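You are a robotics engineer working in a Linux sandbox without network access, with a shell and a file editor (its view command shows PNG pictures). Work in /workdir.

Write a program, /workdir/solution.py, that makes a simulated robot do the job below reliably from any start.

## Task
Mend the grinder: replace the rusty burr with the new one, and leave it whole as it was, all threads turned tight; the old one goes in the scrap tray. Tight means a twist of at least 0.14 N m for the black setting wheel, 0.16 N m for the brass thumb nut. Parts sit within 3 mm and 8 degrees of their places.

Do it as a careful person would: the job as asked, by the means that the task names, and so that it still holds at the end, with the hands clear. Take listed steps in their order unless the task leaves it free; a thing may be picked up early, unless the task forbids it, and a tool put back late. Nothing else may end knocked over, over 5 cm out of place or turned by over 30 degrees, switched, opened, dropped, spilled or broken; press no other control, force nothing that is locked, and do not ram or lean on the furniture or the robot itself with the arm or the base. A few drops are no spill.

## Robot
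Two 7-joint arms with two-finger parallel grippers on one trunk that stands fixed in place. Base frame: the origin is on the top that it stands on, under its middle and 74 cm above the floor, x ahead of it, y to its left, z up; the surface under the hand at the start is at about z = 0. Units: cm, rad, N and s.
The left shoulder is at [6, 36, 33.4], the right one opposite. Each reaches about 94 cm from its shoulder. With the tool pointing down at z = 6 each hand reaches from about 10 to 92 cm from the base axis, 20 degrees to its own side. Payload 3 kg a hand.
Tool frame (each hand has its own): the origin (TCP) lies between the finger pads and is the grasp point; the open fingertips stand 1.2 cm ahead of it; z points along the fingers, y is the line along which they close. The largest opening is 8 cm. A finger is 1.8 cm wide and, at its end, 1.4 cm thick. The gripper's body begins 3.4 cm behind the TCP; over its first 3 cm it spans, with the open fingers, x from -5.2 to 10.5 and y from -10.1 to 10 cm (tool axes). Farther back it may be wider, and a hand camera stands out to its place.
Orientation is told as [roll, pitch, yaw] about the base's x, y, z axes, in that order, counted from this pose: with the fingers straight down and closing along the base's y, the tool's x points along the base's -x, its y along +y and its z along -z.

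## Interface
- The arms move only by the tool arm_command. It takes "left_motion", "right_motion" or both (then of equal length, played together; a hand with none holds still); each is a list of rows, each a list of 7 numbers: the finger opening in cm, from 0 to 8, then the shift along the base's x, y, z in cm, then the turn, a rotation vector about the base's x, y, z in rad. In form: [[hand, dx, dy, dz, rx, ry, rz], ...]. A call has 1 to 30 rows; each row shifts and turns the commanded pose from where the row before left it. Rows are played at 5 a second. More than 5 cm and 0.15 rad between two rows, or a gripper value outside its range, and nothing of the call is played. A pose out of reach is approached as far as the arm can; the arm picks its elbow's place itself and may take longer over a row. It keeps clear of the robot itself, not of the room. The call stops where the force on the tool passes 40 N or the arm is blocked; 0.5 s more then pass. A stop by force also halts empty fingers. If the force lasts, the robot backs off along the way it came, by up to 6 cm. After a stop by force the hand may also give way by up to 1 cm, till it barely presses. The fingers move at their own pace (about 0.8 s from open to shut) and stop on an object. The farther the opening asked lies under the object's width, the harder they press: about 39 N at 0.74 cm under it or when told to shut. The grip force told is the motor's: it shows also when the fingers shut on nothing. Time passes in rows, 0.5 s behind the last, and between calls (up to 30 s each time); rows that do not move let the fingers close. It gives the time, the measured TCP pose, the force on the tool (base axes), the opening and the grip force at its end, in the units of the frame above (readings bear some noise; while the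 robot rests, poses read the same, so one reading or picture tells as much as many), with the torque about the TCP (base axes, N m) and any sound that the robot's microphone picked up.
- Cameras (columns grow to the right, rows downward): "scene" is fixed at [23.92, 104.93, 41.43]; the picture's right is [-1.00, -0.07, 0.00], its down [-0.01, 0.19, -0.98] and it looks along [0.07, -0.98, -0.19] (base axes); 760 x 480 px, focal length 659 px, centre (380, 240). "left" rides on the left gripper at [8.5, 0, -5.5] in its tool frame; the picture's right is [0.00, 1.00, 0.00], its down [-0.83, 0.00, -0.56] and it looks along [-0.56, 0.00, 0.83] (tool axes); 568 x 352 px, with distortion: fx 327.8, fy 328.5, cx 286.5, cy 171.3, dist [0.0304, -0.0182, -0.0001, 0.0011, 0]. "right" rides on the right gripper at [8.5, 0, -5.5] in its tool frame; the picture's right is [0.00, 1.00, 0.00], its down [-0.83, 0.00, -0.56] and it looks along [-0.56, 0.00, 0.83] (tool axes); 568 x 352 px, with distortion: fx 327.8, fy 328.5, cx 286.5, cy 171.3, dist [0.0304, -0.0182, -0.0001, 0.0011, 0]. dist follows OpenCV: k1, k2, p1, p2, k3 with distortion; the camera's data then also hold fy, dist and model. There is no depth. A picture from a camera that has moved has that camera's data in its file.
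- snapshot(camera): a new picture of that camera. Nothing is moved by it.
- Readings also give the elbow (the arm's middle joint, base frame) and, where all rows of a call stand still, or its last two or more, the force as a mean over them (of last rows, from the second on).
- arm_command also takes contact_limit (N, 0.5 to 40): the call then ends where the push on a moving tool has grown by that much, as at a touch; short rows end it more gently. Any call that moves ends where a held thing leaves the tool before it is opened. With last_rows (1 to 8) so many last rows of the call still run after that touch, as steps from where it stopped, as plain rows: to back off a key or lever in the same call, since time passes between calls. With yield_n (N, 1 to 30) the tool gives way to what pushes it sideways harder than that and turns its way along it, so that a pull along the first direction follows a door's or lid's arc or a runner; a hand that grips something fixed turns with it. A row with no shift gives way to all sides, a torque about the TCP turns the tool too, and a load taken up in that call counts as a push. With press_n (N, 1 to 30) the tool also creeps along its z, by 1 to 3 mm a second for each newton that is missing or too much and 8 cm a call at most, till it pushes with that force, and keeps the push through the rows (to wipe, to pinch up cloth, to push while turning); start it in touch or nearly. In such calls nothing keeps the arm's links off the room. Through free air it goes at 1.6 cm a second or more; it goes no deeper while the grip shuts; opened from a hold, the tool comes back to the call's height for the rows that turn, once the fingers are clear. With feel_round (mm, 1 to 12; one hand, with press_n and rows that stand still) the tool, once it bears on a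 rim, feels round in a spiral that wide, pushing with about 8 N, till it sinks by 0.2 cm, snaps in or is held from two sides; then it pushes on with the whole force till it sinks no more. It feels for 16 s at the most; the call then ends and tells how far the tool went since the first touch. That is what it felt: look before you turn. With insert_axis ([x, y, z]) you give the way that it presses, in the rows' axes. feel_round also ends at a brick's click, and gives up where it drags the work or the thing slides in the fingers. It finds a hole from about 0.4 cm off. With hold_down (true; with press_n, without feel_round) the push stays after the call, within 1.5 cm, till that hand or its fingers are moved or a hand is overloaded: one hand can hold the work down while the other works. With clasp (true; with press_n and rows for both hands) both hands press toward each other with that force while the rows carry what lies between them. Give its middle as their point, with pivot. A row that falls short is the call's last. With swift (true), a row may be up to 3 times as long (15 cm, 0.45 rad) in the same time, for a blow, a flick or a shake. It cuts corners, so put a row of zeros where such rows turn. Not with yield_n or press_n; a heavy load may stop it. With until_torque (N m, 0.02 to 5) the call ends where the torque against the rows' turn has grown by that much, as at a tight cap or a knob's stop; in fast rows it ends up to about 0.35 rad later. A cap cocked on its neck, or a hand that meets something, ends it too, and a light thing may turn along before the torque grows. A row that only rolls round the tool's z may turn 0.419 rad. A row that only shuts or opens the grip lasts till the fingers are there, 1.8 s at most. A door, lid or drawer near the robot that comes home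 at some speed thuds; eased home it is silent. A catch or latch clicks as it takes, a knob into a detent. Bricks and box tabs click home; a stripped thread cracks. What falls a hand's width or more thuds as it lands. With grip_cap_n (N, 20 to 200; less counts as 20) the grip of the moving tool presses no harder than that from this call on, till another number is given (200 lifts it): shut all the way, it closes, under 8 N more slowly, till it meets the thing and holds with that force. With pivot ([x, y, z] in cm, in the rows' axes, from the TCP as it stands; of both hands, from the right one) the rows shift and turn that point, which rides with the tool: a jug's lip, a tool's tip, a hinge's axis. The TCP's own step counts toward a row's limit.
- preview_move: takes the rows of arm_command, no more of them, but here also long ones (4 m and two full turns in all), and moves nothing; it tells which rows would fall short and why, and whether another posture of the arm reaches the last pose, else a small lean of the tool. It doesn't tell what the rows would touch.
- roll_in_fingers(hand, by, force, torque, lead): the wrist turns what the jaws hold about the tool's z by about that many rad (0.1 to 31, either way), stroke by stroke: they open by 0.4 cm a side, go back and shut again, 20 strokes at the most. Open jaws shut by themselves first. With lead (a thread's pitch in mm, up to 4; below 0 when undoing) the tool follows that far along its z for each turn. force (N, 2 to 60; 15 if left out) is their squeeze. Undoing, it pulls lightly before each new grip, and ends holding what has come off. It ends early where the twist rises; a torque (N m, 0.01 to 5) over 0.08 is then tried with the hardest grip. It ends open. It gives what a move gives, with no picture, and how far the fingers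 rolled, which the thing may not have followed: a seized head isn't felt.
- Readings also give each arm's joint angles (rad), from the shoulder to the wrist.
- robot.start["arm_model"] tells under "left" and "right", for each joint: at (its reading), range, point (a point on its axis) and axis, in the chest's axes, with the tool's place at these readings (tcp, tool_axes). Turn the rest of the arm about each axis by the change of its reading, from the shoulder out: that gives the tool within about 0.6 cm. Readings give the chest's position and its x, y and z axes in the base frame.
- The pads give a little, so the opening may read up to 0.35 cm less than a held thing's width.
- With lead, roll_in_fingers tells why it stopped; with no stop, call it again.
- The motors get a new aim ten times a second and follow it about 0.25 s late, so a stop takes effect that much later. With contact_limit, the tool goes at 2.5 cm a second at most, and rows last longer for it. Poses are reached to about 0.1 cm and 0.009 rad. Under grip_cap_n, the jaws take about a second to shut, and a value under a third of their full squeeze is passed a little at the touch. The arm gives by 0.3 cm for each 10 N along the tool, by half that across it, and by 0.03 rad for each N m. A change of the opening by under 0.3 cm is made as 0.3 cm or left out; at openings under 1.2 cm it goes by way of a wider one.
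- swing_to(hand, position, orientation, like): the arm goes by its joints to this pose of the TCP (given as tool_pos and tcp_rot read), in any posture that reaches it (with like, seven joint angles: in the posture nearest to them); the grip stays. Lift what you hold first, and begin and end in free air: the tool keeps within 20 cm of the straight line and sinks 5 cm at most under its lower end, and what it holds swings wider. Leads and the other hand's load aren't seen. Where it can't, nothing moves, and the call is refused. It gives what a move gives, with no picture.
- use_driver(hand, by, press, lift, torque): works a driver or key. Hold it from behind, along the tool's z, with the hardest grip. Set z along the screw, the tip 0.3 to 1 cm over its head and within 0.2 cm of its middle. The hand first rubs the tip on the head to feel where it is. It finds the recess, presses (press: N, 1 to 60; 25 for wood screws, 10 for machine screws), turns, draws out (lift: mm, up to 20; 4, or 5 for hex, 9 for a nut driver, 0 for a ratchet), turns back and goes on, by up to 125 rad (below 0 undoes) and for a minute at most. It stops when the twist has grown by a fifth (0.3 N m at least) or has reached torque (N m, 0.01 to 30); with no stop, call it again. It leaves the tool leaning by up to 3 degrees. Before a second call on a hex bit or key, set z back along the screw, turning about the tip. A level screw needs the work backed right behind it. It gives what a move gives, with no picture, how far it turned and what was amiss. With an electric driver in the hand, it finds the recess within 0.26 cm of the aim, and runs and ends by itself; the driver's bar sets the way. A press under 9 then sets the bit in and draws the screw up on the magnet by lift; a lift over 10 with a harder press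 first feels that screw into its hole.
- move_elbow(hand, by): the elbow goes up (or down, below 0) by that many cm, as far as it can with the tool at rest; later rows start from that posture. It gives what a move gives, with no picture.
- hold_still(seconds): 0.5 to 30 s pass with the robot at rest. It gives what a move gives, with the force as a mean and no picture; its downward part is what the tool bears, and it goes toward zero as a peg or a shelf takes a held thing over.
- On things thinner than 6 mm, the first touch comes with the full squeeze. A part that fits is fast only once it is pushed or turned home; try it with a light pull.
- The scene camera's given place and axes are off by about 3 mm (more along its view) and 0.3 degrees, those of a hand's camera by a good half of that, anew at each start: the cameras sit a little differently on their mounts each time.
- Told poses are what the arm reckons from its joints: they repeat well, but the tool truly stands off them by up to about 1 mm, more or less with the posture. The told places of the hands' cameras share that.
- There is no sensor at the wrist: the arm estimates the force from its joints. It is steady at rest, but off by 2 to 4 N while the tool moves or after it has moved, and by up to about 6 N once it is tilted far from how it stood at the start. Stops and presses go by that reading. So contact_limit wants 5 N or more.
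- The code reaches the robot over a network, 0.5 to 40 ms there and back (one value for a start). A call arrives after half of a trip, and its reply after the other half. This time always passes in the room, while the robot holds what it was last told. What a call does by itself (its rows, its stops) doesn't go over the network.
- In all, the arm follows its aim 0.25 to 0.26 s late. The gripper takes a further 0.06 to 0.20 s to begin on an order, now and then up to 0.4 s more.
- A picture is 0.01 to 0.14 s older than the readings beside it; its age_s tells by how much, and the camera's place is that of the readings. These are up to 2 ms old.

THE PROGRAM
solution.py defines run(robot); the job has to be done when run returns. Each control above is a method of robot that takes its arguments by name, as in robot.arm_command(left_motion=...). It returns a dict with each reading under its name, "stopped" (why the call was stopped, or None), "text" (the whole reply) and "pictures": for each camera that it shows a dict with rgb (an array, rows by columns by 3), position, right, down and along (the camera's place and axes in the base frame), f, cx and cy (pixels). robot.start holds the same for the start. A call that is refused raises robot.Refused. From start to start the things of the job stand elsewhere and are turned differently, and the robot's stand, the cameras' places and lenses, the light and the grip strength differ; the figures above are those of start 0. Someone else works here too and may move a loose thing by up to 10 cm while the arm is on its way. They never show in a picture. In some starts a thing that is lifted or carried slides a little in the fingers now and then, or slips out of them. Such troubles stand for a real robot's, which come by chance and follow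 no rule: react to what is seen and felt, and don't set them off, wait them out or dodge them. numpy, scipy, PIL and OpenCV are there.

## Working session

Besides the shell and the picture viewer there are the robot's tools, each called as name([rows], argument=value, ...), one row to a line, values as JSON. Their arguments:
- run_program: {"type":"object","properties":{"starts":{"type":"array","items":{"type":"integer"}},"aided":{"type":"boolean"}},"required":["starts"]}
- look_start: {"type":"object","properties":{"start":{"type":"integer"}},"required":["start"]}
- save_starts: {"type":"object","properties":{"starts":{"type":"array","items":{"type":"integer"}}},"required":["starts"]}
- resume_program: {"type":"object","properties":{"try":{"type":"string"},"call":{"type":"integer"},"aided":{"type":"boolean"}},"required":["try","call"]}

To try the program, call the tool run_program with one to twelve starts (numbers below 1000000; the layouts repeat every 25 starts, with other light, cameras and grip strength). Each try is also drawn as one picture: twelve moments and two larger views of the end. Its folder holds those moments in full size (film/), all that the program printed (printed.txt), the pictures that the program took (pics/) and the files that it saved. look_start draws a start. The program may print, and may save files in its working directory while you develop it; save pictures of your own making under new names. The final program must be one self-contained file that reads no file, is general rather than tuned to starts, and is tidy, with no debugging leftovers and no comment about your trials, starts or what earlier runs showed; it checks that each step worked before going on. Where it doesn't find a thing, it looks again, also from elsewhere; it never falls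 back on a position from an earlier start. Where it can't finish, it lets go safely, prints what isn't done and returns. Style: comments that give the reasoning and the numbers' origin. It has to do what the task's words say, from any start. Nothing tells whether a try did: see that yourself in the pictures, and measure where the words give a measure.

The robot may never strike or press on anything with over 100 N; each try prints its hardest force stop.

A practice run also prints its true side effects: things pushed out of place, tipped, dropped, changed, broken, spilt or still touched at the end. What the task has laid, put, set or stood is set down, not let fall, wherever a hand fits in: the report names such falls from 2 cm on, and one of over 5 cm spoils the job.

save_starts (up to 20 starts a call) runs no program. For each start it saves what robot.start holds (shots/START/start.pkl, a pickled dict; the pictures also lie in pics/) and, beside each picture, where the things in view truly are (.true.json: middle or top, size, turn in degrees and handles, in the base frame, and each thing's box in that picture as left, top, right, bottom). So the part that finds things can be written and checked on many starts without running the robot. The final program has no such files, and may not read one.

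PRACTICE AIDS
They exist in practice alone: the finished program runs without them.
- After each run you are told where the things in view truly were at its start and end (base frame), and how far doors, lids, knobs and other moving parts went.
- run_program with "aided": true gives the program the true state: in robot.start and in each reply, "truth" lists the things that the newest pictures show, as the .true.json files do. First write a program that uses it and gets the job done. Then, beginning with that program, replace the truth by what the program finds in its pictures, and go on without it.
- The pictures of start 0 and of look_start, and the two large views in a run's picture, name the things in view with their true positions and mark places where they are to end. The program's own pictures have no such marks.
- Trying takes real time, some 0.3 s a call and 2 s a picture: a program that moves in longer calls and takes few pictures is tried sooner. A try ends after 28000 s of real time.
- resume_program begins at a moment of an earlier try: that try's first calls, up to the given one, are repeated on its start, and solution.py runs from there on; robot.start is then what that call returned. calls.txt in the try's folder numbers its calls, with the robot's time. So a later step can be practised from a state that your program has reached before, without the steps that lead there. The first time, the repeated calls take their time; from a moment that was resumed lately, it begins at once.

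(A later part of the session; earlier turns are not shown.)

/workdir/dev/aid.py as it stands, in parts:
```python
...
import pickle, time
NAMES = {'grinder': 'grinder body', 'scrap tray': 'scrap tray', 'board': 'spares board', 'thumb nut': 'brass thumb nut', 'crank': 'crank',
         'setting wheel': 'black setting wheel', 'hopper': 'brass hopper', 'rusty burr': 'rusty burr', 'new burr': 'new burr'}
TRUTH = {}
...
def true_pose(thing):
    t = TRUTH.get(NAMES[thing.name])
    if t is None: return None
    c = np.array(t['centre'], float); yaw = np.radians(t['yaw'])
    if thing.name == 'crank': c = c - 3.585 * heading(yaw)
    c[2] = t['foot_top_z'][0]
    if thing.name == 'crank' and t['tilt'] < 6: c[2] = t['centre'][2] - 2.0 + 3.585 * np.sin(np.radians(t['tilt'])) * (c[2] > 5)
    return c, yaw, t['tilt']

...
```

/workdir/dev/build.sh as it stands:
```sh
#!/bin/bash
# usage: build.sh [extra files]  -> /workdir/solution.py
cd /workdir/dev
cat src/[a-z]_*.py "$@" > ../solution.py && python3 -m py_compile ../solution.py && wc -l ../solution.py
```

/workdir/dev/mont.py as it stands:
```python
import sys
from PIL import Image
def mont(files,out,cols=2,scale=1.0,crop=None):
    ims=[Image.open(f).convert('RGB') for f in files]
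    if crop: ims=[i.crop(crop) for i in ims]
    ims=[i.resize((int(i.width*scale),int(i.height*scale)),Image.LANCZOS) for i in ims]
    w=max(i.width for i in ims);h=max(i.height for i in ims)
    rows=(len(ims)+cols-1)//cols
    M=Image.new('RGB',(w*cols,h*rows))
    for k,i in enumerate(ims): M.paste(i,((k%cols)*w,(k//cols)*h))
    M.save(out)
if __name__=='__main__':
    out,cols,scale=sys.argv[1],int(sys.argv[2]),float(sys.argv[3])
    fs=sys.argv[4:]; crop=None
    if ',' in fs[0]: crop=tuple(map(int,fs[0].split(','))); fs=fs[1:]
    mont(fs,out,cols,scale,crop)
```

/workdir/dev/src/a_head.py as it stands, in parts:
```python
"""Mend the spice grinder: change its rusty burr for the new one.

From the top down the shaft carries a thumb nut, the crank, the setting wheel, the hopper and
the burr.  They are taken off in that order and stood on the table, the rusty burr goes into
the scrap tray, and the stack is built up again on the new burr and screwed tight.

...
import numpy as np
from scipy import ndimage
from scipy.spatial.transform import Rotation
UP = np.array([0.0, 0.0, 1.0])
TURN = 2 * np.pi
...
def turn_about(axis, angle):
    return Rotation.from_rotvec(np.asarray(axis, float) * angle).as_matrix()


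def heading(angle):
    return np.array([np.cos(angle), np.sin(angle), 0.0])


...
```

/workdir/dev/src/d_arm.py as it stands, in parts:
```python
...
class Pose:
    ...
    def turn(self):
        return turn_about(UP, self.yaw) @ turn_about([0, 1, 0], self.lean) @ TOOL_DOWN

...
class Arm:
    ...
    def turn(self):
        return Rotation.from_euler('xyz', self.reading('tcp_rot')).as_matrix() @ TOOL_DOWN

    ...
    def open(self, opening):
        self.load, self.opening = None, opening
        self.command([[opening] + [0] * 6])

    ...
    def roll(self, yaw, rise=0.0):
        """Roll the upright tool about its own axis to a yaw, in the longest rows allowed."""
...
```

View /workdir/v/m1.png

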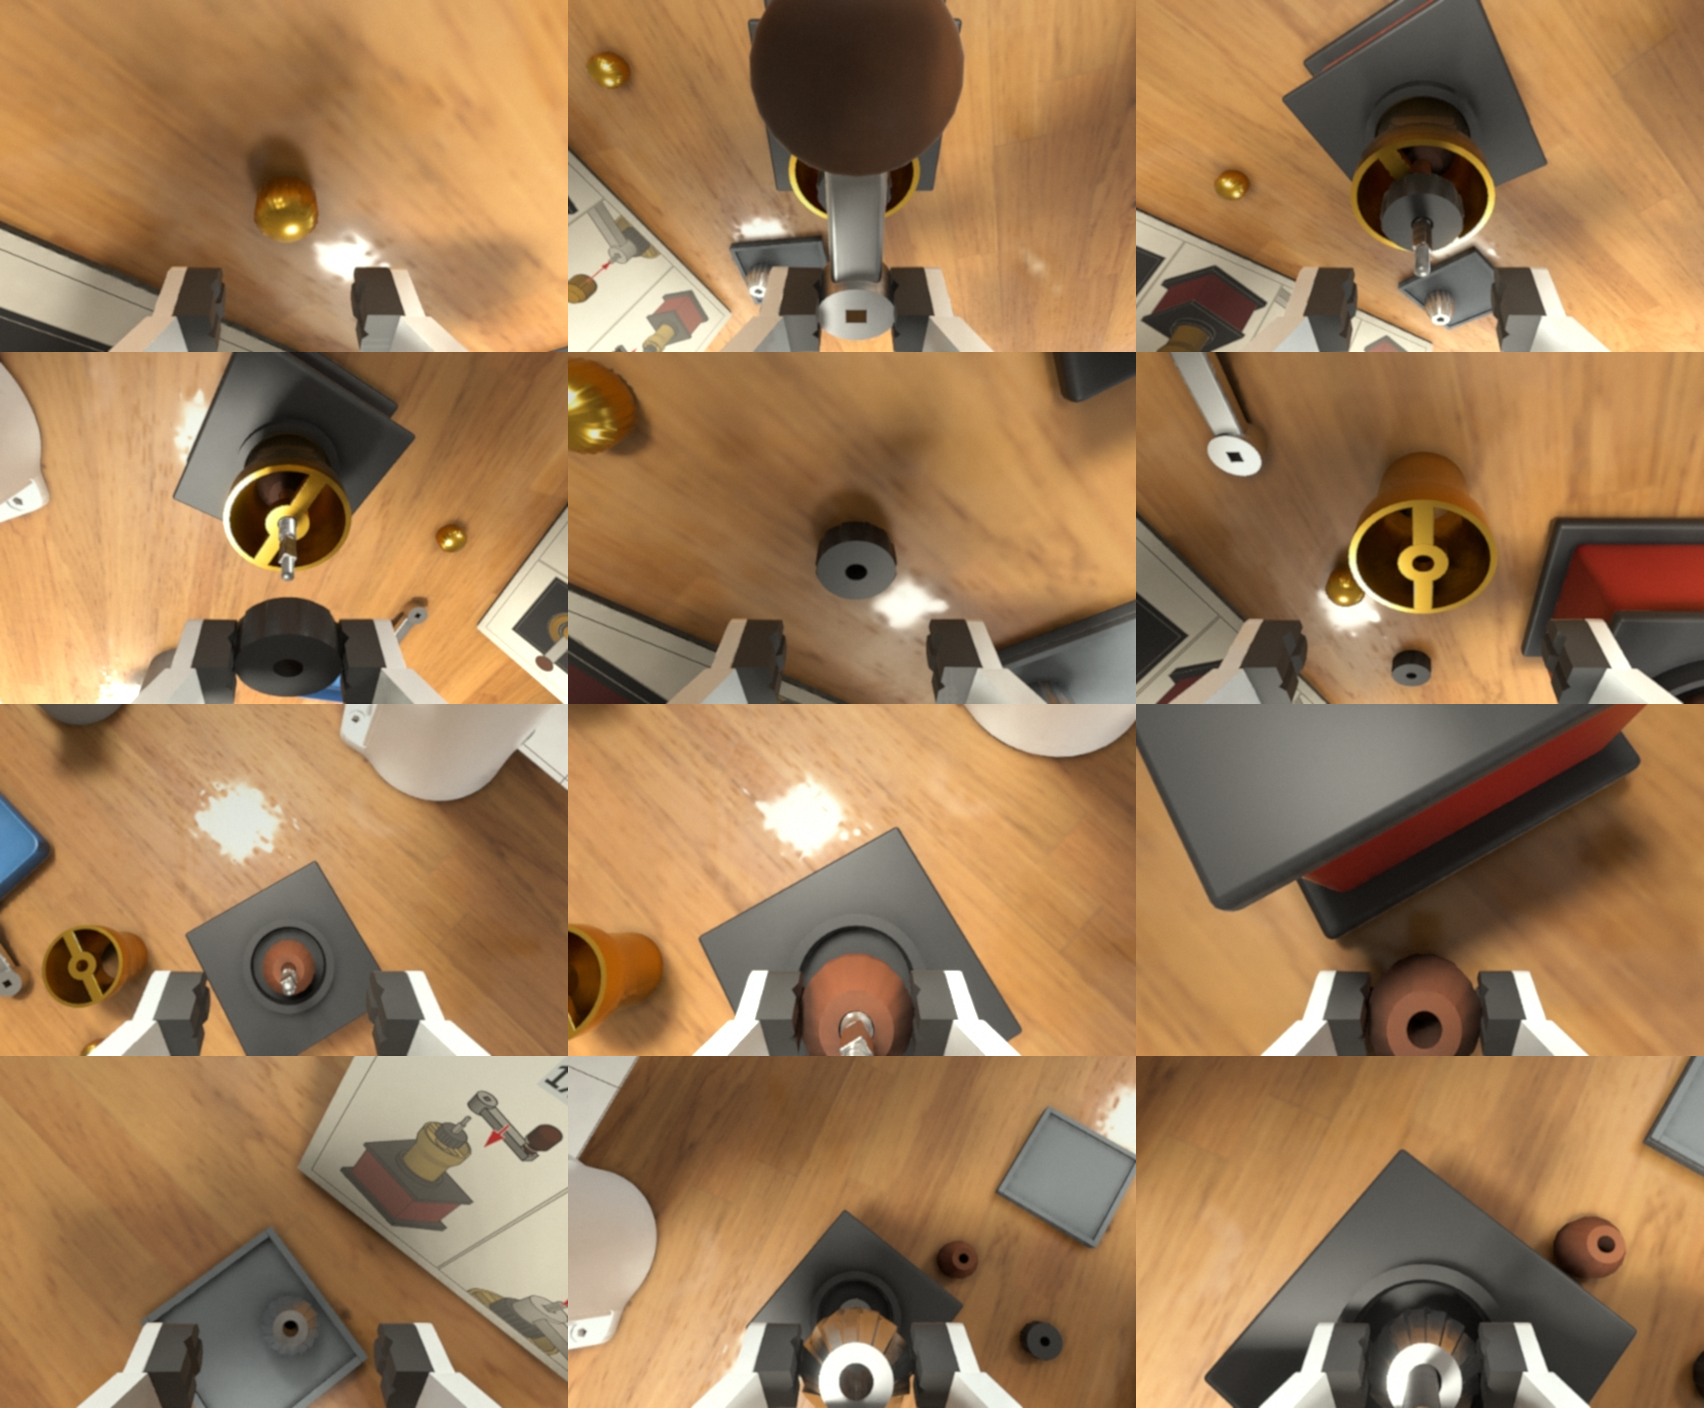

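View /workdir/v/m2.png

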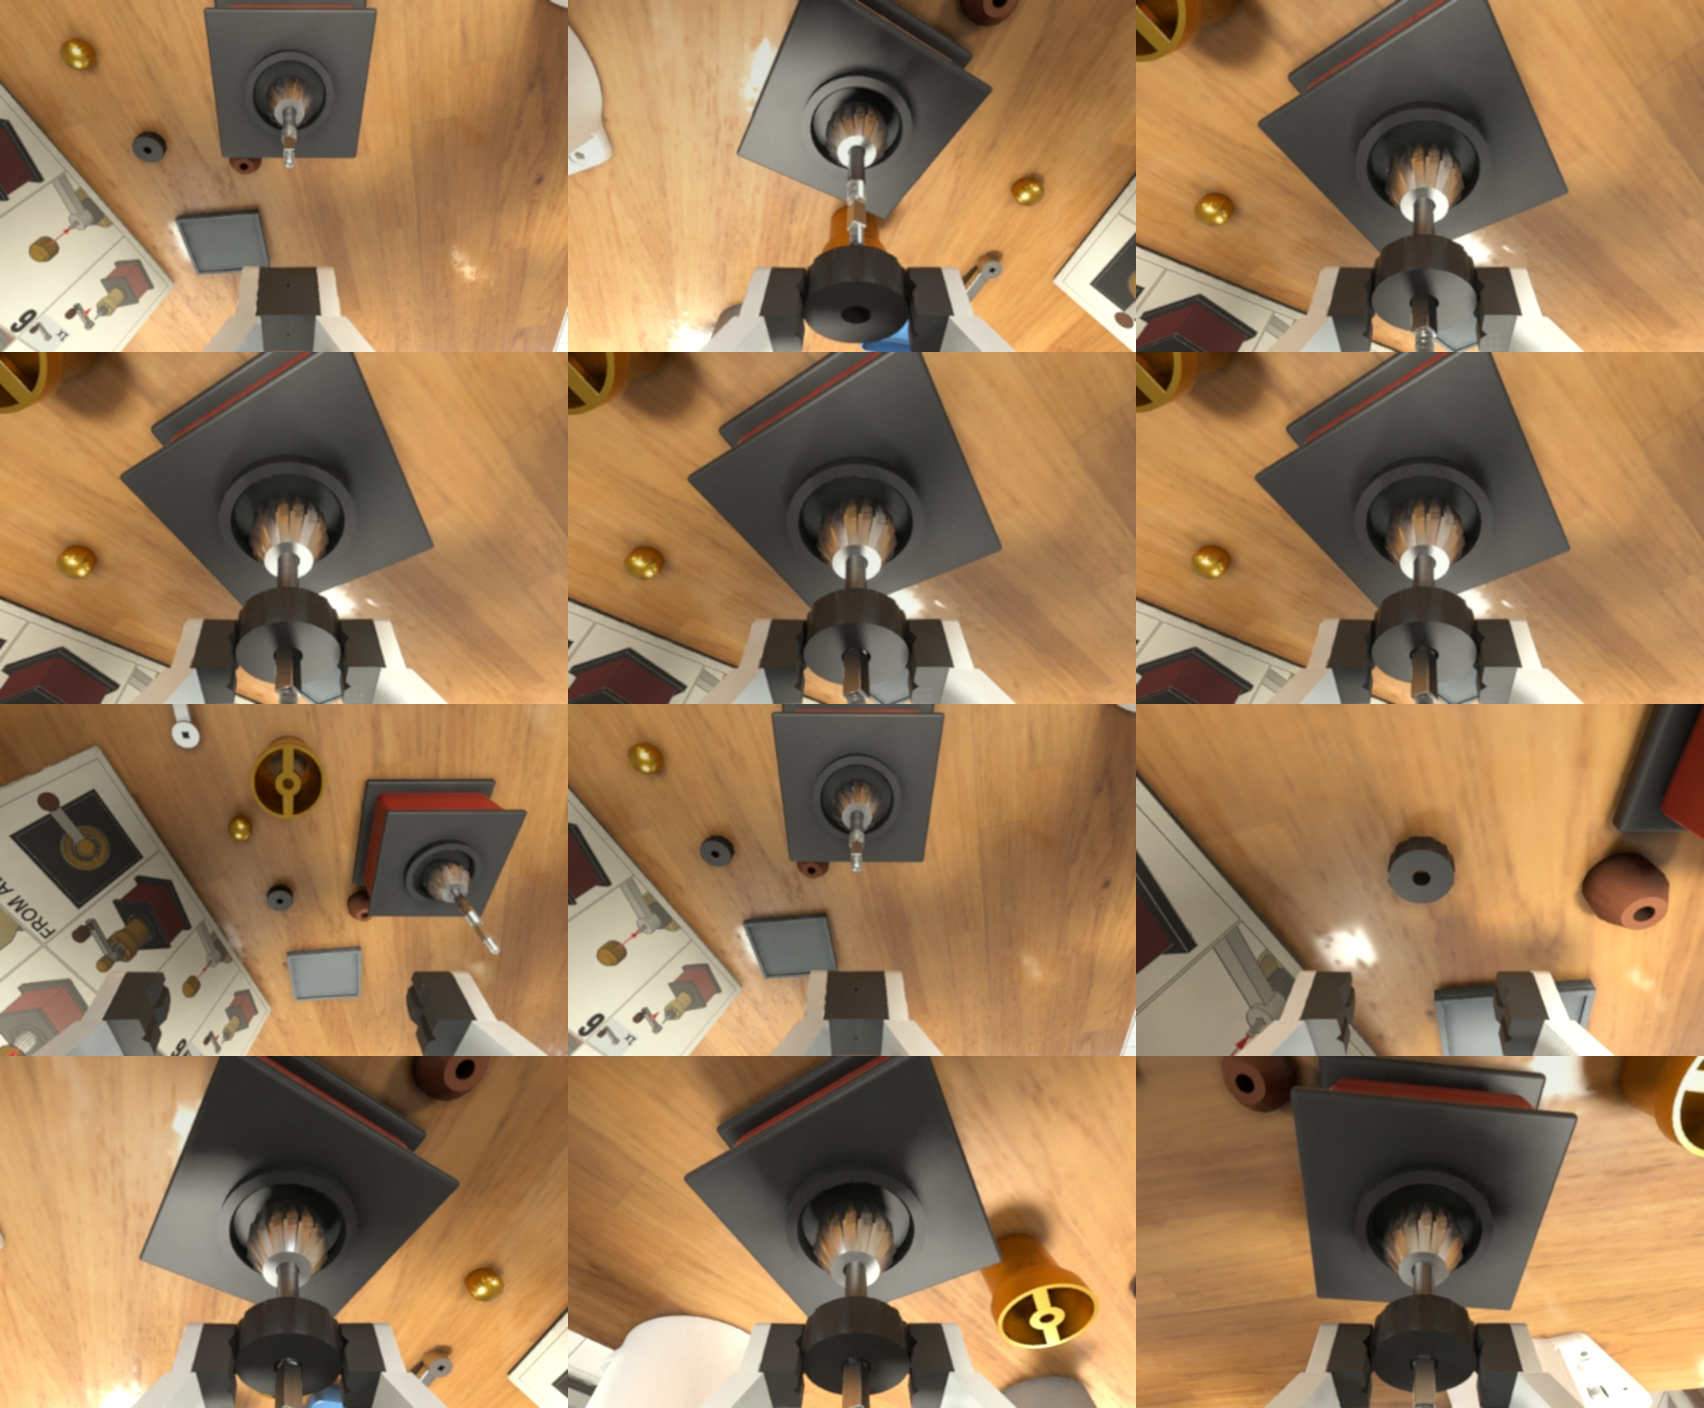

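```bash
cd /workdir
cat > dev/data.py <<'E'
"""Loads the pictures of a run with their camera data, truth and the arm's state."""
import pickle, glob, os, numpy as np, cv2
def load(run):
    L = pickle.load(open(f'{run}/log.pkl', 'rb')); out = []; truth = {}
    files = sorted(f for f in glob.glob(f'{run}/pics/*.png') if not os.path.basename(f).startswith('000_'))
    files.sort(key=lambda f: int(os.path.basename(f).split('_')[0]))
    snaps = [e for e in L if e['call'] == 'snapshot']
    for e, f in zip(snaps, files):
        side = e['kw']['camera']; assert side in f, (f, side)
        pic = dict(e['cam'][side], rgb=cv2.imread(f)[..., ::-1].copy())
        now = {t['name']: t for t in e['reply'].get('truth', [])}
        truth = {**truth, **now}
        out.append(dict(file=f, side=side, pic=pic, now=now, truth=truth, arm=e['arms'][side], tag=e['tag'], belief=e['belief'], n=e['n'], why=e.get('why')))
    return out
E
cat > /tmp/c.py <<'E'
import sys; sys.path.insert(0,'/workdir/dev')
from data import *
np.set_printoptions(precision=2,suppress=True,linewidth=200)
def proj(p,P):
    c=(np.array(P,float)-p['position'])@np.array([p['right'],p['down'],p['along']]).T
    return np.round(c[...,:2]/c[...,2:]*p['f']+[p['cx'],p['cy']]).astype(int)
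for run in sorted(glob.glob('/workdir/runs/020_start*')):
    D=load(run)[:4]
    for side in ('left','right'):
        s=''
        for d in [d for d in D if d['side']==side]:
            I=cv2.GaussianBlur(d['pic']['rgb'].astype(np.float32),(0,0),1.0); L=np.log(I+4)
            u,v=L[...,0]-L[...,1],L[...,1]-L[...,2]
            m=(u>.15)&(u<.7)&(v>.2)&(v<1.1)&(I[...,0]<250)
            s+=' | wood u %s v %s G %s'%(np.percentile(u[m],[10,50,90]),np.percentile(v[m],[10,50,90]),np.percentile(I[...,1][m],[5,50,95]).astype(int))
        f=I[335:350,60:80].reshape(-1,3).mean(0); 
        print(run[-2:],side[0],s,'finger',f.astype(int))
E
python3 /tmp/c.py
```

```text
25 l  | wood u [0.28 0.32 0.35] v [0.31 0.41 0.47] G [ 97 147 166] | wood u [0.27 0.32 0.36] v [0.3  0.4  0.48] G [ 90 152 178] finger [216 216 219]
25 r  | wood u [0.26 0.31 0.35] v [0.32 0.42 0.51] G [ 56 129 161] | wood u [0.25 0.3  0.35] v [0.3  0.42 0.48] G [ 60 142 178] finger [218 219 219]
26 l  | wood u [0.25 0.32 0.37] v [0.33 0.48 0.59] G [ 56 137 184] | wood u [0.26 0.32 0.37] v [0.33 0.42 0.53] G [ 57 118 171] finger [146 144 137]
26 r  | wood u [0.26 0.32 0.37] v [0.32 0.42 0.55] G [108 162 188] | wood u [0.26 0.32 0.37] v [0.31 0.41 0.49] G [ 75 137 170] finger [148 144 140]
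28 l  | wood u [0.27 0.34 0.4 ] v [0.31 0.48 0.59] G [ 62 135 183] | wood u [0.29 0.35 0.4 ] v [0.33 0.43 0.55] G [ 66 126 178] finger [202 194 183]
28 r  | wood u [0.27 0.32 0.35] v [0.35 0.46 0.56] G [106 162 186] | wood u [0.27 0.31 0.35] v [0.33 0.41 0.48] G [ 88 150 187] finger [176 174 169]
30 l  | wood u [0.25 0.29 0.32] v [0.35 0.44 0.49] G [ 93 146 168] | wood u [0.23 0.28 0.31] v [0.31 0.41 0.47] G [ 94 158 186] finger [205 209 211]
30 r  | wood u [0.27 0.33 0.36] v [0.36 0.47 0.57] G [ 85 117 145] | wood u [0.28 0.32 0.35] v [0.37 0.45 0.52] G [ 65 119 149] finger [184 184 181]
33 l  | wood u [0.24 0.31 0.37] v [0.27 0.44 0.54] G [ 54 126 179] | wood u [0.26 0.32 0.38] v [0.28 0.4  0.53] G [ 53 107 165] finger [182 178 174]
33 r  | wood u [0.2  0.25 0.3 ] v [0.25 0.35 0.48] G [112 159 186] | wood u [0.2  0.25 0.29] v [0.25 0.34 0.43] G [ 95 151 186] finger [155 160 160]
35 l  | wood u [0.29 0.34 0.39] v [0.35 0.46 0.52] G [ 84 141 160] | wood u [0.28 0.34 0.38] v [0.34 0.44 0.5 ] G [ 82 129 152] finger [149 144 141]
35 r  | wood u [0.3  0.36 0.4 ] v [0.35 0.46 0.58] G [ 76 123 153] | wood u [0.3  0.35 0.38] v [0.37 0.44 0.51] G [ 79 138 160] finger [184 180 175]
38 l  | wood u [0.26 0.3  0.34] v [0.33 0.41 0.47] G [ 95 144 164] | wood u [0.25 0.29 0.33] v [0.3  0.39 0.45] G [ 85 138 161] finger [176 183 191]
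38 r  | wood u [0.28 0.33 0.37] v [0.33 0.42 0.53] G [101 140 168] | wood u [0.29 0.33 0.36] v [0.34 0.41 0.47] G [ 89 151 178] finger [208 209 212]
39 l  | wood u [0.26 0.37 0.41] v [0.33 0.5  0.61] G [ 56 133 179] | wood u [0.32 0.37 0.42] v [0.36 0.46 0.58] G [ 63 124 170] finger [245 232 216]
39 r  | wood u [0.25 0.3  0.36] v [0.32 0.43 0.55] G [104 141 164] | wood u [0.25 0.31 0.36] v [0.32 0.42 0.5 ] G [ 89 148 183] finger [184 182 177]
42 l  | wood u [0.27 0.31 0.36] v [0.34 0.43 0.48] G [ 77 129 148] | wood u [0.26 0.31 0.35] v [0.3  0.4  0.46] G [ 73 124 146] finger [144 148 156]
42 r  | wood u [0.26 0.32 0.36] v [0.32 0.42 0.53] G [ 92 130 167] | wood u [0.27 0.33 0.36] v [0.33 0.41 0.48] G [ 61 109 147] finger [150 151 152]
44 l  | wood u [0.26 0.31 0.36] v [0.33 0.44 0.49] G [ 83 139 158] | wood u [0.26 0.31 0.35] v [0.31 0.41 0.48] G [ 82 127 149] finger [169 170 173]
44 r  | wood u [0.25 0.3  0.35] v [0.33 0.43 0.54] G [ 87 137 167] | wood u [0.26 0.3  0.33] v [0.34 0.41 0.48] G [ 79 134 159] finger [200 205 206]
45 l  | wood u [0.25 0.32 0.37] v [0.33 0.49 0.59] G [ 56 134 184] | wood u [0.27 0.33 0.37] v [0.34 0.44 0.55] G [ 60 125 176] finger [196 193 184]
45 r  | wood u [0.19 0.25 0.3 ] v [0.3  0.42 0.53] G [114 157 186] | wood u [0.19 0.25 0.3 ] v [0.3  0.4  0.49] G [ 82 144 187] finger [133 137 132]
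49 l  | wood u [0.2  0.27 0.33] v [0.28 0.43 0.54] G [ 57 132 186] | wood u [0.22 0.28 0.34] v [0.28 0.39 0.51] G [ 67 112 169] finger [182 186 183]
49 r  | wood u [0.26 0.32 0.37] v [0.29 0.4  0.5 ] G [111 156 180] | wood u [0.27 0.33 0.38] v [0.3  0.4  0.48] G [ 90 146 180] finger [131 123 119]
```

```bash
cd /workdir; P=runs; python3 - <<'E'
from PIL import Image
fs=[('007_start0/pics/060_right',(186,150,386,352)),('007_start0/pics/066_right',(186,150,386,352)),('007_start0/pics/090_right',(186,100,386,302)),('008_start0/pics/158_right',(186,80,386,282)),
('008_start0/pics/162_right',(186,150,386,352)),('009_start0/pics/191_right',(186,150,386,352)),('010_start0/pics/219_right',(186,150,386,352)),('010_start0/pics/224_right',(186,150,386,352))]
M=Image.new('RGB',(1600,808))
for k,(f,b) in enumerate(fs):
    M.paste(Image.open(f'/workdir/runs/{f}.png').crop(b).resize((400,404),Image.LANCZOS),((k%4)*400,(k//4)*404))
M.save('/workdir/v/m1.png')
E
ls runs/007_start0/pics/*left.png runs/008_start0/pics/*left.png runs/009_start0/pics/*left.png | tail -n +2 | head -0; python3 dev/mont.py v/m2.png 3 1 $P/007_start0/pics/{059,083,109}_left.png $P/008_start0/pics/{159,177}_left.png $P/009_start0/pics/192_left.png
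```

```text
(no output)
```

View /workdir/v/m1.png

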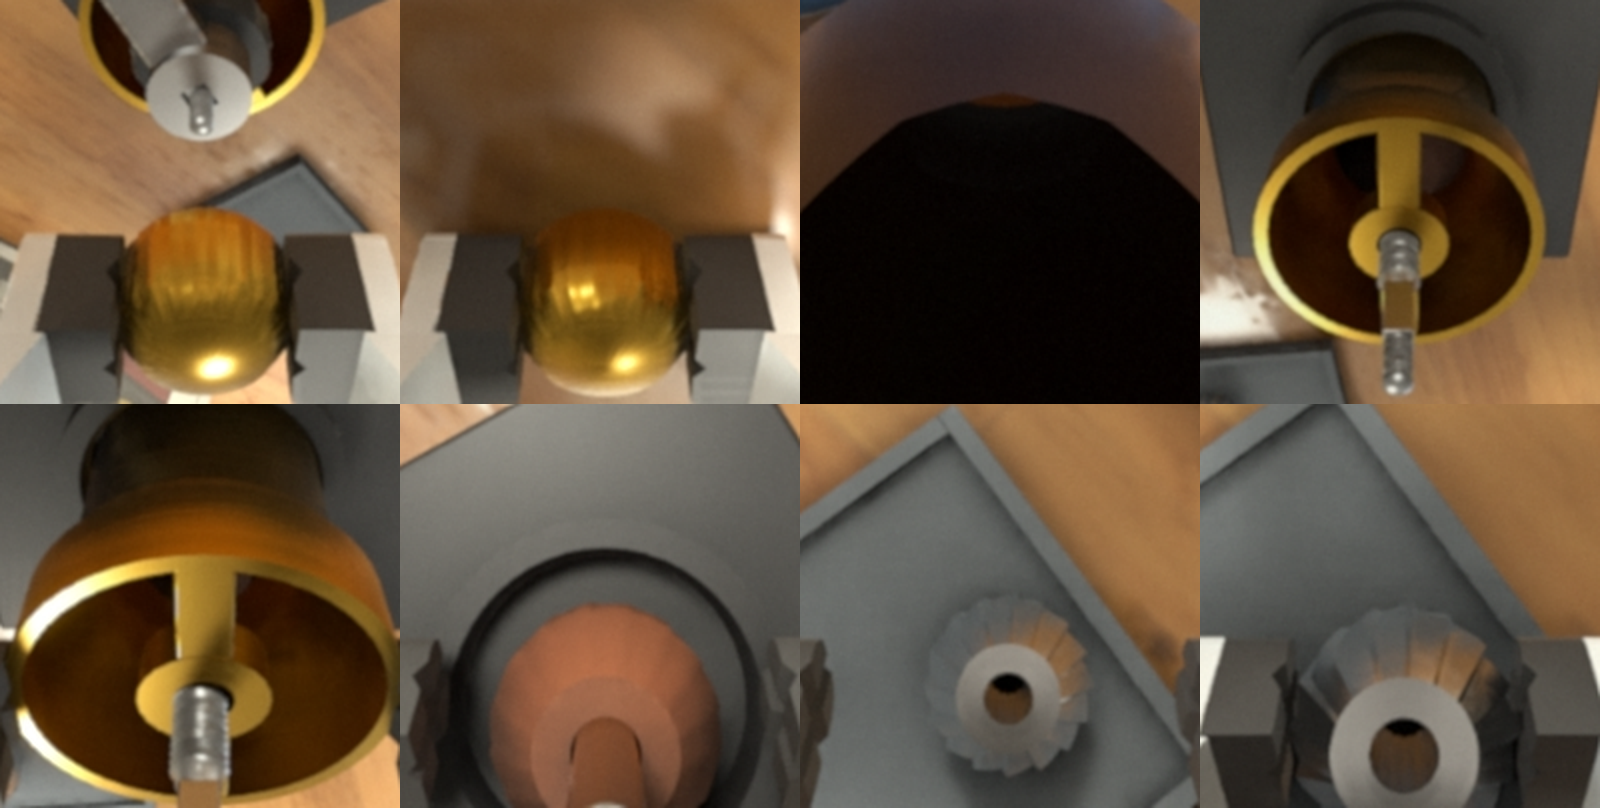

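View /workdir/v/m2.png

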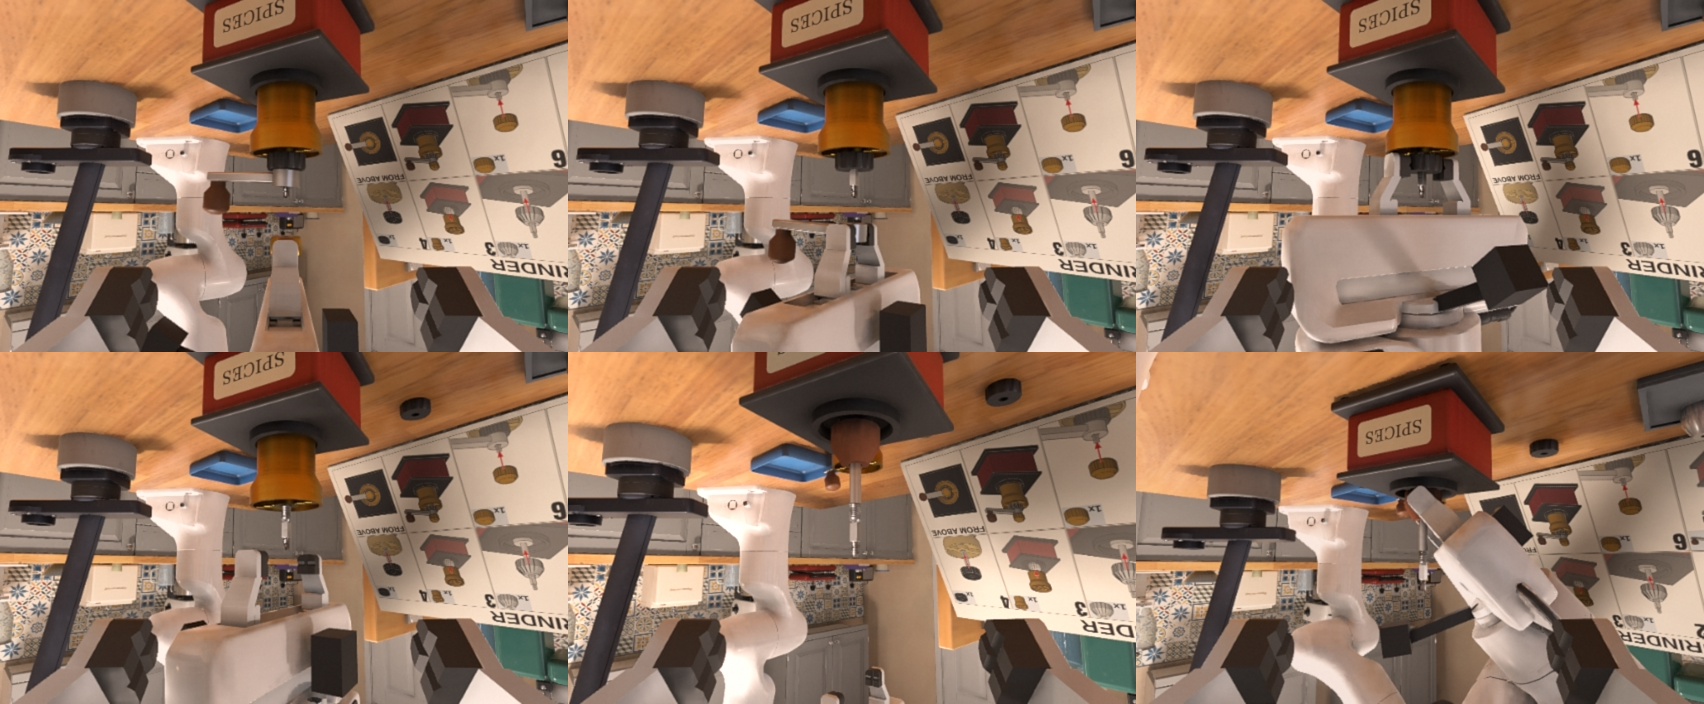

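```bash
cd /workdir; cat > dev/src/b_shapes.py <<'E'
# ------------------------------------------------------------------------------------------------
# The things: their measured shapes and how each is handled
# ------------------------------------------------------------------------------------------------

def circle(radius, z, x=0.0, count=32):
    angles = np.arange(count) * TURN / count
    return np.column_stack([x + radius * np.cos(angles), radius * np.sin(angles), np.full(count, float(z))])


def oblong(x0, x1, half, z, cut=0.0):
    """The corners of a level rectangle, cut off by so much."""
    side = [(x0, half - cut), (x0 + cut, half), (x1 - cut, half), (x1, half - cut)]
    return np.array([(x, y, z) for x, y in side] + [(x, -y, z) for x, y in side[::-1]], float)


def square(half, z, cut=0.0):
    return oblong(-half, half, half, z, cut)


def lathe(*profile, x=0.0):
    """A round piece, from (radius, height) pairs."""
    return [circle(radius, z, x) for radius, z in profile]


def slab(half, z0, z1, bevel=0.0):
    """A square piece with bevelled edges."""
    return [square(half - bevel, z0), square(half, z0 + bevel, bevel),
            square(half, z1 - bevel, bevel), square(half - bevel, z1)]


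def along_loop(loop, spacing, measure=None):
    """Evenly spaced points on a closed line, and the way the line runs at each.

    The spacing is taken along measure, another drawing of the same line, if that is given.
    """
    measure = loop if measure is None else measure
    lengths = np.linalg.norm(np.roll(measure, -1, 0) - measure, axis=1)
    ends = np.cumsum(lengths)
    count = int(np.clip(ends[-1] / spacing, 8, 300))
    marks = (np.arange(count) + 0.5) * ends[-1] / count
    side = np.searchsorted(ends, marks)
    runs = (np.roll(loop, -1, 0) - loop)[side]
    return loop[side] + runs * (1 - (ends[side] - marks) / lengths[side])[:, None], runs


class Shape:
    """A thing's form in its own axes, with the origin under its middle and z along its axis.

    pieces: convex pieces, each a list of level loops; their outlines show as edges in a picture.
    rims:   further loops that show as edges.
    marks:  (colour, weight, points): what colour a picture has, or lacks, where the points fall.
    """

    def __init__(self, pieces, rims=(), marks=()):
        self.rims, self.marks = rims, marks
        self.corners = [np.vstack(piece) for piece in pieces]
        self.faces = [np.unique(ConvexHull(corners).equations.round(3), axis=0) for corners in self.corners]
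        self.cloud = np.vstack([along_loop(loop, 0.9)[0] for piece in pieces for loop in piece]
                               + [np.linspace(piece[0].mean(0), piece[-1].mean(0), 8) for piece in pieces])


def dots(radius, z, x=0.0):
    return circle(radius, z, x, 10)


SHAFT_TOP = 16.6
BODY = Shape([slab(6.0, 0, 0.8, 0.15), slab(5.0, 0.8, 6.5), slab(5.5, 6.5, 7.1, 0.15),
              lathe((0.4, 7.1), (0.4, 13.6), (0.25, SHAFT_TOP))],
             marks=[('dark', 1.0, np.vstack([dots(4.0, 7.1), dots(5.0, 7.1)])), ('dark', -0.5, dots(10.5, 0)),
                    ('wood', 0.5, dots(11.5, 0))])
TRAY = Shape([[square(5.2, 0, 0.6), square(5.5, 2.2, 0.6)]],
             marks=[('blue', 1.0, np.vstack([dots(2.5, 1), dots(4.8, 1)])), ('blue', -0.5, dots(8.3, 1))])
BOARD = Shape([slab(5.0, 0, 0.9)], [square(4.6, 0.9)],
              marks=[('grey', 1.0, np.vstack([dots(2.5, 0.6), dots(4.5, 0.6)])), ('grey', -0.5, dots(7.8, 0)),
                     ('wood', 0.5, dots(8.0, 0))])
NUT = Shape([lathe((1.1, 0), (1.22, 0.15), (1.22, 0.9), (1.05, 1.25), (0.6, 1.58), (0.2, 1.68))],
            marks=[('brass', 1.0, dots(0.7, 0.9)), ('brass', -0.6, dots(2.3, 0.9))])
WHEEL = Shape([lathe((1.55, 0), (1.55, 1.3))], [circle(1.55, 1.3), circle(0.42, 1.3)],
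              marks=[('dark', 1.0, dots(1.0, 0.7)), ('dark', -0.6, dots(2.6, 0.7))])
BURR_PIECES = [lathe((1.5, 0), (1.65, 0.4), (1.6, 1.0), (1.3, 1.9), (0.95, 2.6))]
BURR_RIMS = [circle(0.95, 2.6), circle(0.45, 2.6)]
BURR = Shape(BURR_PIECES, BURR_RIMS, marks=[('grey', 1.0, dots(0.7, 2.6))])
RUSTY = Shape(BURR_PIECES, BURR_RIMS, marks=[('rust', 1.0, dots(1.0, 1.3)), ('rust', -0.6, dots(3.0, 1.3))])
HOPPER = Shape([lathe((2.3, 0), (2.3, 3.2)), lathe((2.3, 3.2), (2.85, 4.6), (2.85, 5.9))],
               [circle(2.85, 5.9), circle(2.55, 5.9), circle(1.0, 5.9), oblong(1.0, 2.5, 0.42, 5.9), oblong(-2.5, -1.0, 0.42, 5.9)],
               marks=[('brass', 1.0, np.vstack([dots(2.3, 5.3), dots(1.5, 2.5)])), ('brass', -0.6, dots(5.0, 3.0))])
CRANK = Shape([lathe((1.03, 0), (1.03, 1.3)), [oblong(0.8, 7.7, 0.6, 0.3), oblong(0.8, 7.7, 0.6, 0.7)],
               lathe((0.6, 0.7), (0.7, 1.6), x=7.05), lathe((0.7, 1.6), (1.2, 2.3), (1.15, 3.5), (0.6, 4.0), x=7.05)],
              [circle(1.03, 1.3), square(0.3, 1.3)],
              marks=[('grey', 1.0, np.vstack([dots(0.6, 1.0), np.linspace((1.5, 0, 0.6), (5.5, 0, 0.6), 10)])),
                     ('grey', -0.6, oblong(-2.5, 6, 2.3, 0.6, 2.0))])


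@dataclass(eq=False)
class Thing:
    name: str
    shape: Shape
    place: np.ndarray = None
    turn: np.ndarray = None

    @property
    def yaw(self):
        return float(np.arctan2(self.turn[1, 0], self.turn[0, 0]))

    def stand(self, place, yaw=0.0):
        self.place, self.turn = np.array(place, float), turn_about(UP, yaw)

    def world(self, points):
        return self.place + points @ self.turn.T


@dataclass(eq=False)
class Part(Thing):
    seat: float = 0.0
    grip: float = 0.0
    width: float = 0.0
    opening: float = 0.0
    lean: float = 0.0
    holds: tuple = ()
    pitch: float = 0.0
    entry: float = 0.0
    tight: float = 0.0
    squeeze: float = 40.0
    mounted: bool = True
    seat_yaw: float = 0.0
    in_hand: tuple = None

    def hold(self, arm):
        self.in_hand = (self.place - arm.tcp) @ arm.turn, arm.turn.T @ self.turn

    def follow(self, arm):
        self.place, self.turn = arm.tcp + arm.turn @ self.in_hand[0], arm.turn @ self.in_hand[1]


def make_parts():
    leaning = np.radians(44)
    behind = np.radians([0, 8, -8, 15, -15])
    return (Part('thumb nut', NUT, seat=15.6, grip=1.3, width=2.42, opening=4.4, pitch=0.08, entry=0.5, tight=0.16),
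            Part('crank', CRANK, seat=14.3, grip=1.35, width=2.05, opening=4.0, holds=(*behind, *(np.pi + behind[::-1]))),
            Part('setting wheel', WHEEL, seat=13.0, grip=1.35, width=3.08, opening=5.0, pitch=0.125, entry=0.52, tight=0.14, squeeze=30.0),
            Part('hopper', HOPPER, seat=7.1, grip=6.5, width=5.7, opening=7.7, holds=tuple(np.arange(36) * TURN / 36)),
            Part('rusty burr', RUSTY, seat=7.7, grip=1.75, width=3.3, opening=5.0, lean=leaning),
            Part('new burr', BURR, seat=7.7, grip=1.8, width=3.3, opening=5.0, lean=leaning, mounted=False))


E
sed -i 's/^from scipy import ndimage$/from scipy import ndimage\nfrom scipy.spatial import ConvexHull/' dev/src/a_head.py
cp dev/src/c_vision.py /tmp/table_old.py
cat > dev/src/c_vision.py <<'E'
# ------------------------------------------------------------------------------------------------
# Seeing
# ------------------------------------------------------------------------------------------------

COLOURS = ('wood', 'brass', 'rust', 'blue', 'grey', 'dark', 'glare')
WOOD_TINT = np.array([0.32, 0.43])  # log(red / green) and log(green / blue) of the table in white light


def finger(side, width):
    """One finger in the tool's axes, drawn a little stout, as it only serves to hide things."""
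    loops = [(1.05, -0.1, 1.55, 1.3), (1.05, -0.1, 1.75, -1.0), (1.3, 0.0, 3.2, -3.4)]
    return [np.array([(x * half, side * (width / 2 + y), z) for x, y in ((-1, y0), (1, y0), (1, y1), (-1, y1))])
            for half, y0, y1, z in loops]


def sample(image, pixels):
    """The image between its pixels; zero outside it."""
    flat = np.zeros((-(-pixels[..., 0].size // 1000) * 1000, 2), np.float32)  # OpenCV wants short rows
    flat[:pixels[..., 0].size] = pixels.reshape(-1, 2)
    values = cv2.remap(image, flat.reshape(-1, 1000, 2), None, cv2.INTER_LINEAR)
    return values.reshape(len(flat), *image.shape[2:])[:pixels[..., 0].size].reshape(pixels.shape[:-1] + image.shape[2:])


class View:
    """A picture from a hand's camera, freed of the lens's distortion and sorted into colours and edges."""

    def __init__(self, picture, arm):
        self.focal = np.array([picture['f'], picture.get('fy', picture['f'])])
        self.centre = np.array([picture['cx'], picture['cy']])
        self.told = np.array(picture['position']), np.array([picture[axis] for axis in ('right', 'down', 'along')]).T
        self.mount = arm.mount
        width = arm.reading('width')
        self.fingers = Thing('fingers', Shape([finger(-1, width), finger(1, width)]), arm.tcp, arm.turn)
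        lens = np.array([[self.focal[0], 0, self.centre[0]], [0, self.focal[1], self.centre[1]], [0, 0, 1]])
        maps = cv2.initUndistortRectifyMap(lens, np.array(picture.get('dist', [0.0] * 5)), None, lens,
                                           picture['rgb'].shape[1::-1], cv2.CV_32FC1)
        self.rgb = cv2.remap(picture['rgb'].astype(np.float32), *maps, cv2.INTER_LINEAR, borderMode=cv2.BORDER_REPLICATE)
        self.clear = 1 - self.cover([self.fingers])
        self.clear[:3] = self.clear[-3:] = self.clear[:, :3] = self.clear[:, -3:] = 0
        self.sort_colours(arm)
        self.find_edges()

    def sort_colours(self, arm):
        rgb = cv2.GaussianBlur(self.rgb, (0, 0), 1.0)
        tint = -np.diff(np.log(rgb + 6), axis=2)  # the 6 keeps the grain of dark spots out of it
        woody = (np.abs(tint - WOOD_TINT) < [0.2, 0.3]).all(2) & (self.clear > 0)
        if arm.cast is None:  # the first picture is mostly of the table, and gives the camera's cast
            arm.cast = np.median(tint[woody], axis=0) - WOOD_TINT
        warm, yellow = np.moveaxis(tint - arm.cast, 2, 0)
        light = rgb[..., 1] / (np.median(rgb[woody][:, 1]) if woody.sum() > 2000 else 140)
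        glare = rgb.min(2) > 215
        brass = (yellow > 0.85) | ((yellow > 0.5) & (yellow > 3 * warm))
        rust = (warm > 0.52) & ~brass
        blue = (warm < -0.17) & (yellow < -0.12)
        grey = (np.abs(warm) < 0.15) & (np.abs(yellow) < 0.2) & ~blue
        dark = (grey & (light < 0.85)) | ((light < 0.25) & ~brass & ~rust & (yellow < 0.3))
        wood = (warm > 0.12) & (yellow > 0.12) & ~(brass | rust | grey | dark)
        masks = (wood, brass, rust, blue, grey | dark, dark, glare)
        self.colours = {name: mask * self.clear for name, mask in zip(COLOURS, masks)}

    def find_edges(self):
        """The colour gradients' products, in shares of the local brightness, so that shade does no harm."""
        rgb = cv2.GaussianBlur(self.rgb, (0, 0), 0.8)
        level = cv2.GaussianBlur(self.rgb.mean(2), (0, 0), 7) + 25
        across, down = (cv2.Scharr(rgb, -1, *way, scale=1 / 32) / level[..., None] for way in ((1, 0), (0, 1)))
        self.gradients = np.dstack([(across ** 2).mean(2), (across * down).mean(2), (down ** 2).mean(2)])

    def camera(self):
        """The camera's place and axes, with what has been learnt about its mount."""
        place, axes = self.told
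        return place + axes @ self.mount[:3], axes @ turn_about(self.mount[3:], 1)

    def project(self, points):
        place, axes = self.camera()
        local = (points - place) @ axes
        return local[..., :2] / np.maximum(local[..., 2:], 0.5) * self.focal + self.centre

    def hull(self, corners):
        return corners[cv2.convexHull(self.project(corners).astype(np.float32), returnPoints=False)[:, 0]]

    def cover(self, things, margin=0):
        """The part of the picture that the things take up."""
        mask = np.zeros(self.rgb.shape[:2], np.uint8)
        for thing in things:
            for corners in thing.shape.corners:
                cv2.fillConvexPoly(mask, np.round(self.project(self.hull(thing.world(corners)))).astype(np.int32), 1)
        return cv2.dilate(mask, np.ones((2 * margin + 1,) * 2, np.uint8)).astype(np.float32)

    def hidden(self, points, things):
        """Whether the ray to each point runs through one of the things, by more than a graze."""
        eye = self.camera()[0]
        hidden = np.zeros(len(points), bool)
        for thing in things:
            start, rays = (eye - thing.place) @ thing.turn, (points - eye) @ thing.turn
            for faces in thing.shape.faces:
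                outside, slopes = faces[:, :3] @ start + faces[:, 3] + 0.03, rays @ faces[:, :3].T + 1e-9
                crossings = -outside / slopes
                entry = np.where(slopes < 0, crossings, 0).max(1)
                hidden |= entry < np.where(slopes > 0, crossings, 1).min(1).clip(max=1)
        return hidden

    def outline(self, things, others):
        """Points, 3 pixels apart, on the edges that the things should show here, and the edges' normals."""
        loops = [self.hull(thing.world(corners)) for thing in things for corners in thing.shape.corners]
        loops += [thing.world(rim) for thing in things for rim in thing.shape.rims]
        points, runs = map(np.vstack, zip(*(along_loop(loop, 3, self.project(loop)) for loop in loops)))
        pixels = self.project(points)
        normals = (self.project(points + 1e-3 * runs) - pixels) @ [[0, -1], [1, 0]]
        shown = np.flatnonzero(sample(self.clear, pixels) > 0.99)
        shown = shown[~self.hidden(points[shown], [*things, *others])]
        return points[shown], normals[shown] / np.linalg.norm(normals[shown], axis=1, keepdims=True)

    def edge_strength(self, pixels, normals):
        """From 0 to 1, how sharply the picture changes along the normals and not across them."""
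        xx, xy, yy = np.moveaxis(sample(self.gradients, pixels), -1, 0)
        x, y = np.moveaxis(normals, -1, 0)
        lengthwise = xx * x * x + 2 * xy * x * y + yy * y * y
        excess = np.sqrt(np.abs(lengthwise)) - np.sqrt(np.abs(xx + yy - lengthwise))
        excess = np.maximum(excess, 0) * sample(self.clear, pixels)
        return excess / (excess + 0.03)  # the wood's grain stays under 0.015, a part's edge is over 0.04


E
cp /tmp/table_old.py dev/src/cz_table.py; sed -i 's/\[a-z\]_\*/[a-z]*_*/' dev/build.sh; ls dev/src/[a-z]*_*.py
cat > dev/vt.py <<'E'
"""Helpers for trying the vision on stored pictures."""
import sys, importlib.util, subprocess, glob, numpy as np, cv2
sys.path.insert(0, '/workdir/dev')
from data import load
src = ''.join(open(f).read() for f in sorted(glob.glob('/workdir/dev/src/[a-z]*_*.py'), key=lambda f: f.split('/')[-1].split('_')[0]))
open('/tmp/sol_vt.py', 'w').write(src)
spec = importlib.util.spec_from_file_location('sol', '/tmp/sol_vt.py'); S = importlib.util.module_from_spec(spec); sys.modules['sol'] = S; spec.loader.exec_module(S)
np.set_printoptions(precision=2, suppress=True, linewidth=220)
NAMES = {'grinder': 'grinder body', 'scrap tray': 'scrap tray', 'board': 'spares board', 'thumb nut': 'brass thumb nut', 'crank': 'crank',
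         'setting wheel': 'black setting wheel', 'hopper': 'brass hopper', 'rusty burr': 'rusty burr', 'new burr': 'new burr'}
class FakeArm:
    def __init__(s, side): s.side = side; s.mount = np.zeros(6); s.cast = None
    def reading(s, k): return s.width
def views(D, arms=None):
    arms = arms or {h: FakeArm(h) for h in ('left', 'right')}; out = []
    for d in D:
        a = arms[d['side']]; a.tcp, a.turn, a.width = d['arm']['tcp'], d['arm']['turn'], d['arm']['width']
        v = S.View(d['pic'], a); v.d = d; out.append(v)
    return out
def things(truth):
    T = {t.name: t for t in (S.Thing('grinder', S.BODY), S.Thing('scrap tray', S.TRAY), S.Thing('board', S.BOARD), *S.make_parts())}
    for k in list(T):
        t = truth.get(NAMES[k])
        if t is None: del T[k]; continue
        c = np.array(t['centre'], float); yaw = np.radians(t['yaw'])
        if k == 'crank': c -= 3.585 * S.heading(yaw)
        c[2] = t['foot_top_z'][0]; T[k].stand(c, yaw); T[k].tilt = t['tilt']
    return T
PAL = dict(wood=(150, 100, 50), brass=(255, 220, 0), rust=(255, 0, 0), blue=(0, 0, 255), grey=(170, 170, 170), dark=(60, 60, 60), glare=(255, 255, 255))
def classes(v):
    im = np.zeros(v.rgb.shape, np.uint8); im[:] = (0, 120, 0)
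    for k, c in PAL.items(): im[v.colours[k] > .5] = c
    return im
def overlay(v, ths, others=(), z=1, crop=None, img=None):
    im = cv2.resize((v.rgb if img is None else img).astype(np.uint8), None, fx=z, fy=z, interpolation=cv2.INTER_CUBIC)
    P, N = v.outline(ths, others); px = v.project(P); e = v.edge_strength(px, N)
    for p, s in zip((px + .5) * z - .5, e):
        cv2.circle(im, tuple(np.round(p * 16).astype(int)), 16 if z > 1.5 else 10, (0, 255, 0) if s > .4 else (255, 0, 255), -1, cv2.LINE_AA, 4)
    if crop is not None:
        c = (v.project(ths[0].world(ths[0].shape.cloud.mean(0))) * z).astype(int)
        im = cv2.copyMakeBorder(im, crop, crop, crop, crop, cv2.BORDER_CONSTANT); c = np.clip(c, 0, np.array(im.shape[1::-1]) - 2 * crop)
        im = im[c[1]:c[1] + 2 * crop, c[0]:c[0] + 2 * crop]
    return im
def sheet(ims, cols, out='/workdir/v/m1.png', scale=1):
    h, w = max(i.shape[0] for i in ims), max(i.shape[1] for i in ims); M = np.zeros((h * -(-len(ims) // cols), w * cols, 3), np.uint8)
    for k, i in enumerate(ims): M[k // cols * h:k // cols * h + i.shape[0], k % cols * w:k % cols * w + i.shape[1]] = i
    if scale != 1: M = cv2.resize(M, None, fx=scale, fy=scale, interpolation=cv2.INTER_AREA)
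    cv2.imwrite(out, M[..., ::-1])
E
cat > /tmp/t.py <<'E'
import sys; sys.path.insert(0,'/workdir/dev')
from vt import *
import time
ims=[]
for s in (26,33,30,25):
    t=time.time(); V=views(load(f'/workdir/runs/020_start{s}')[:4]); print(time.time()-t)
    ims+=[classes(v) for v in V]
sheet(ims,4,scale=0.7)
E
python3 /tmp/t.py
```

```text
dev/src/a_head.py
dev/src/b_shapes.py
dev/src/c_vision.py
dev/src/cz_table.py
dev/src/d_arm.py
dev/src/e_job.py
0.43985676765441895
0.4222395420074463
0.38051438331604004
0.3392906188964844
```

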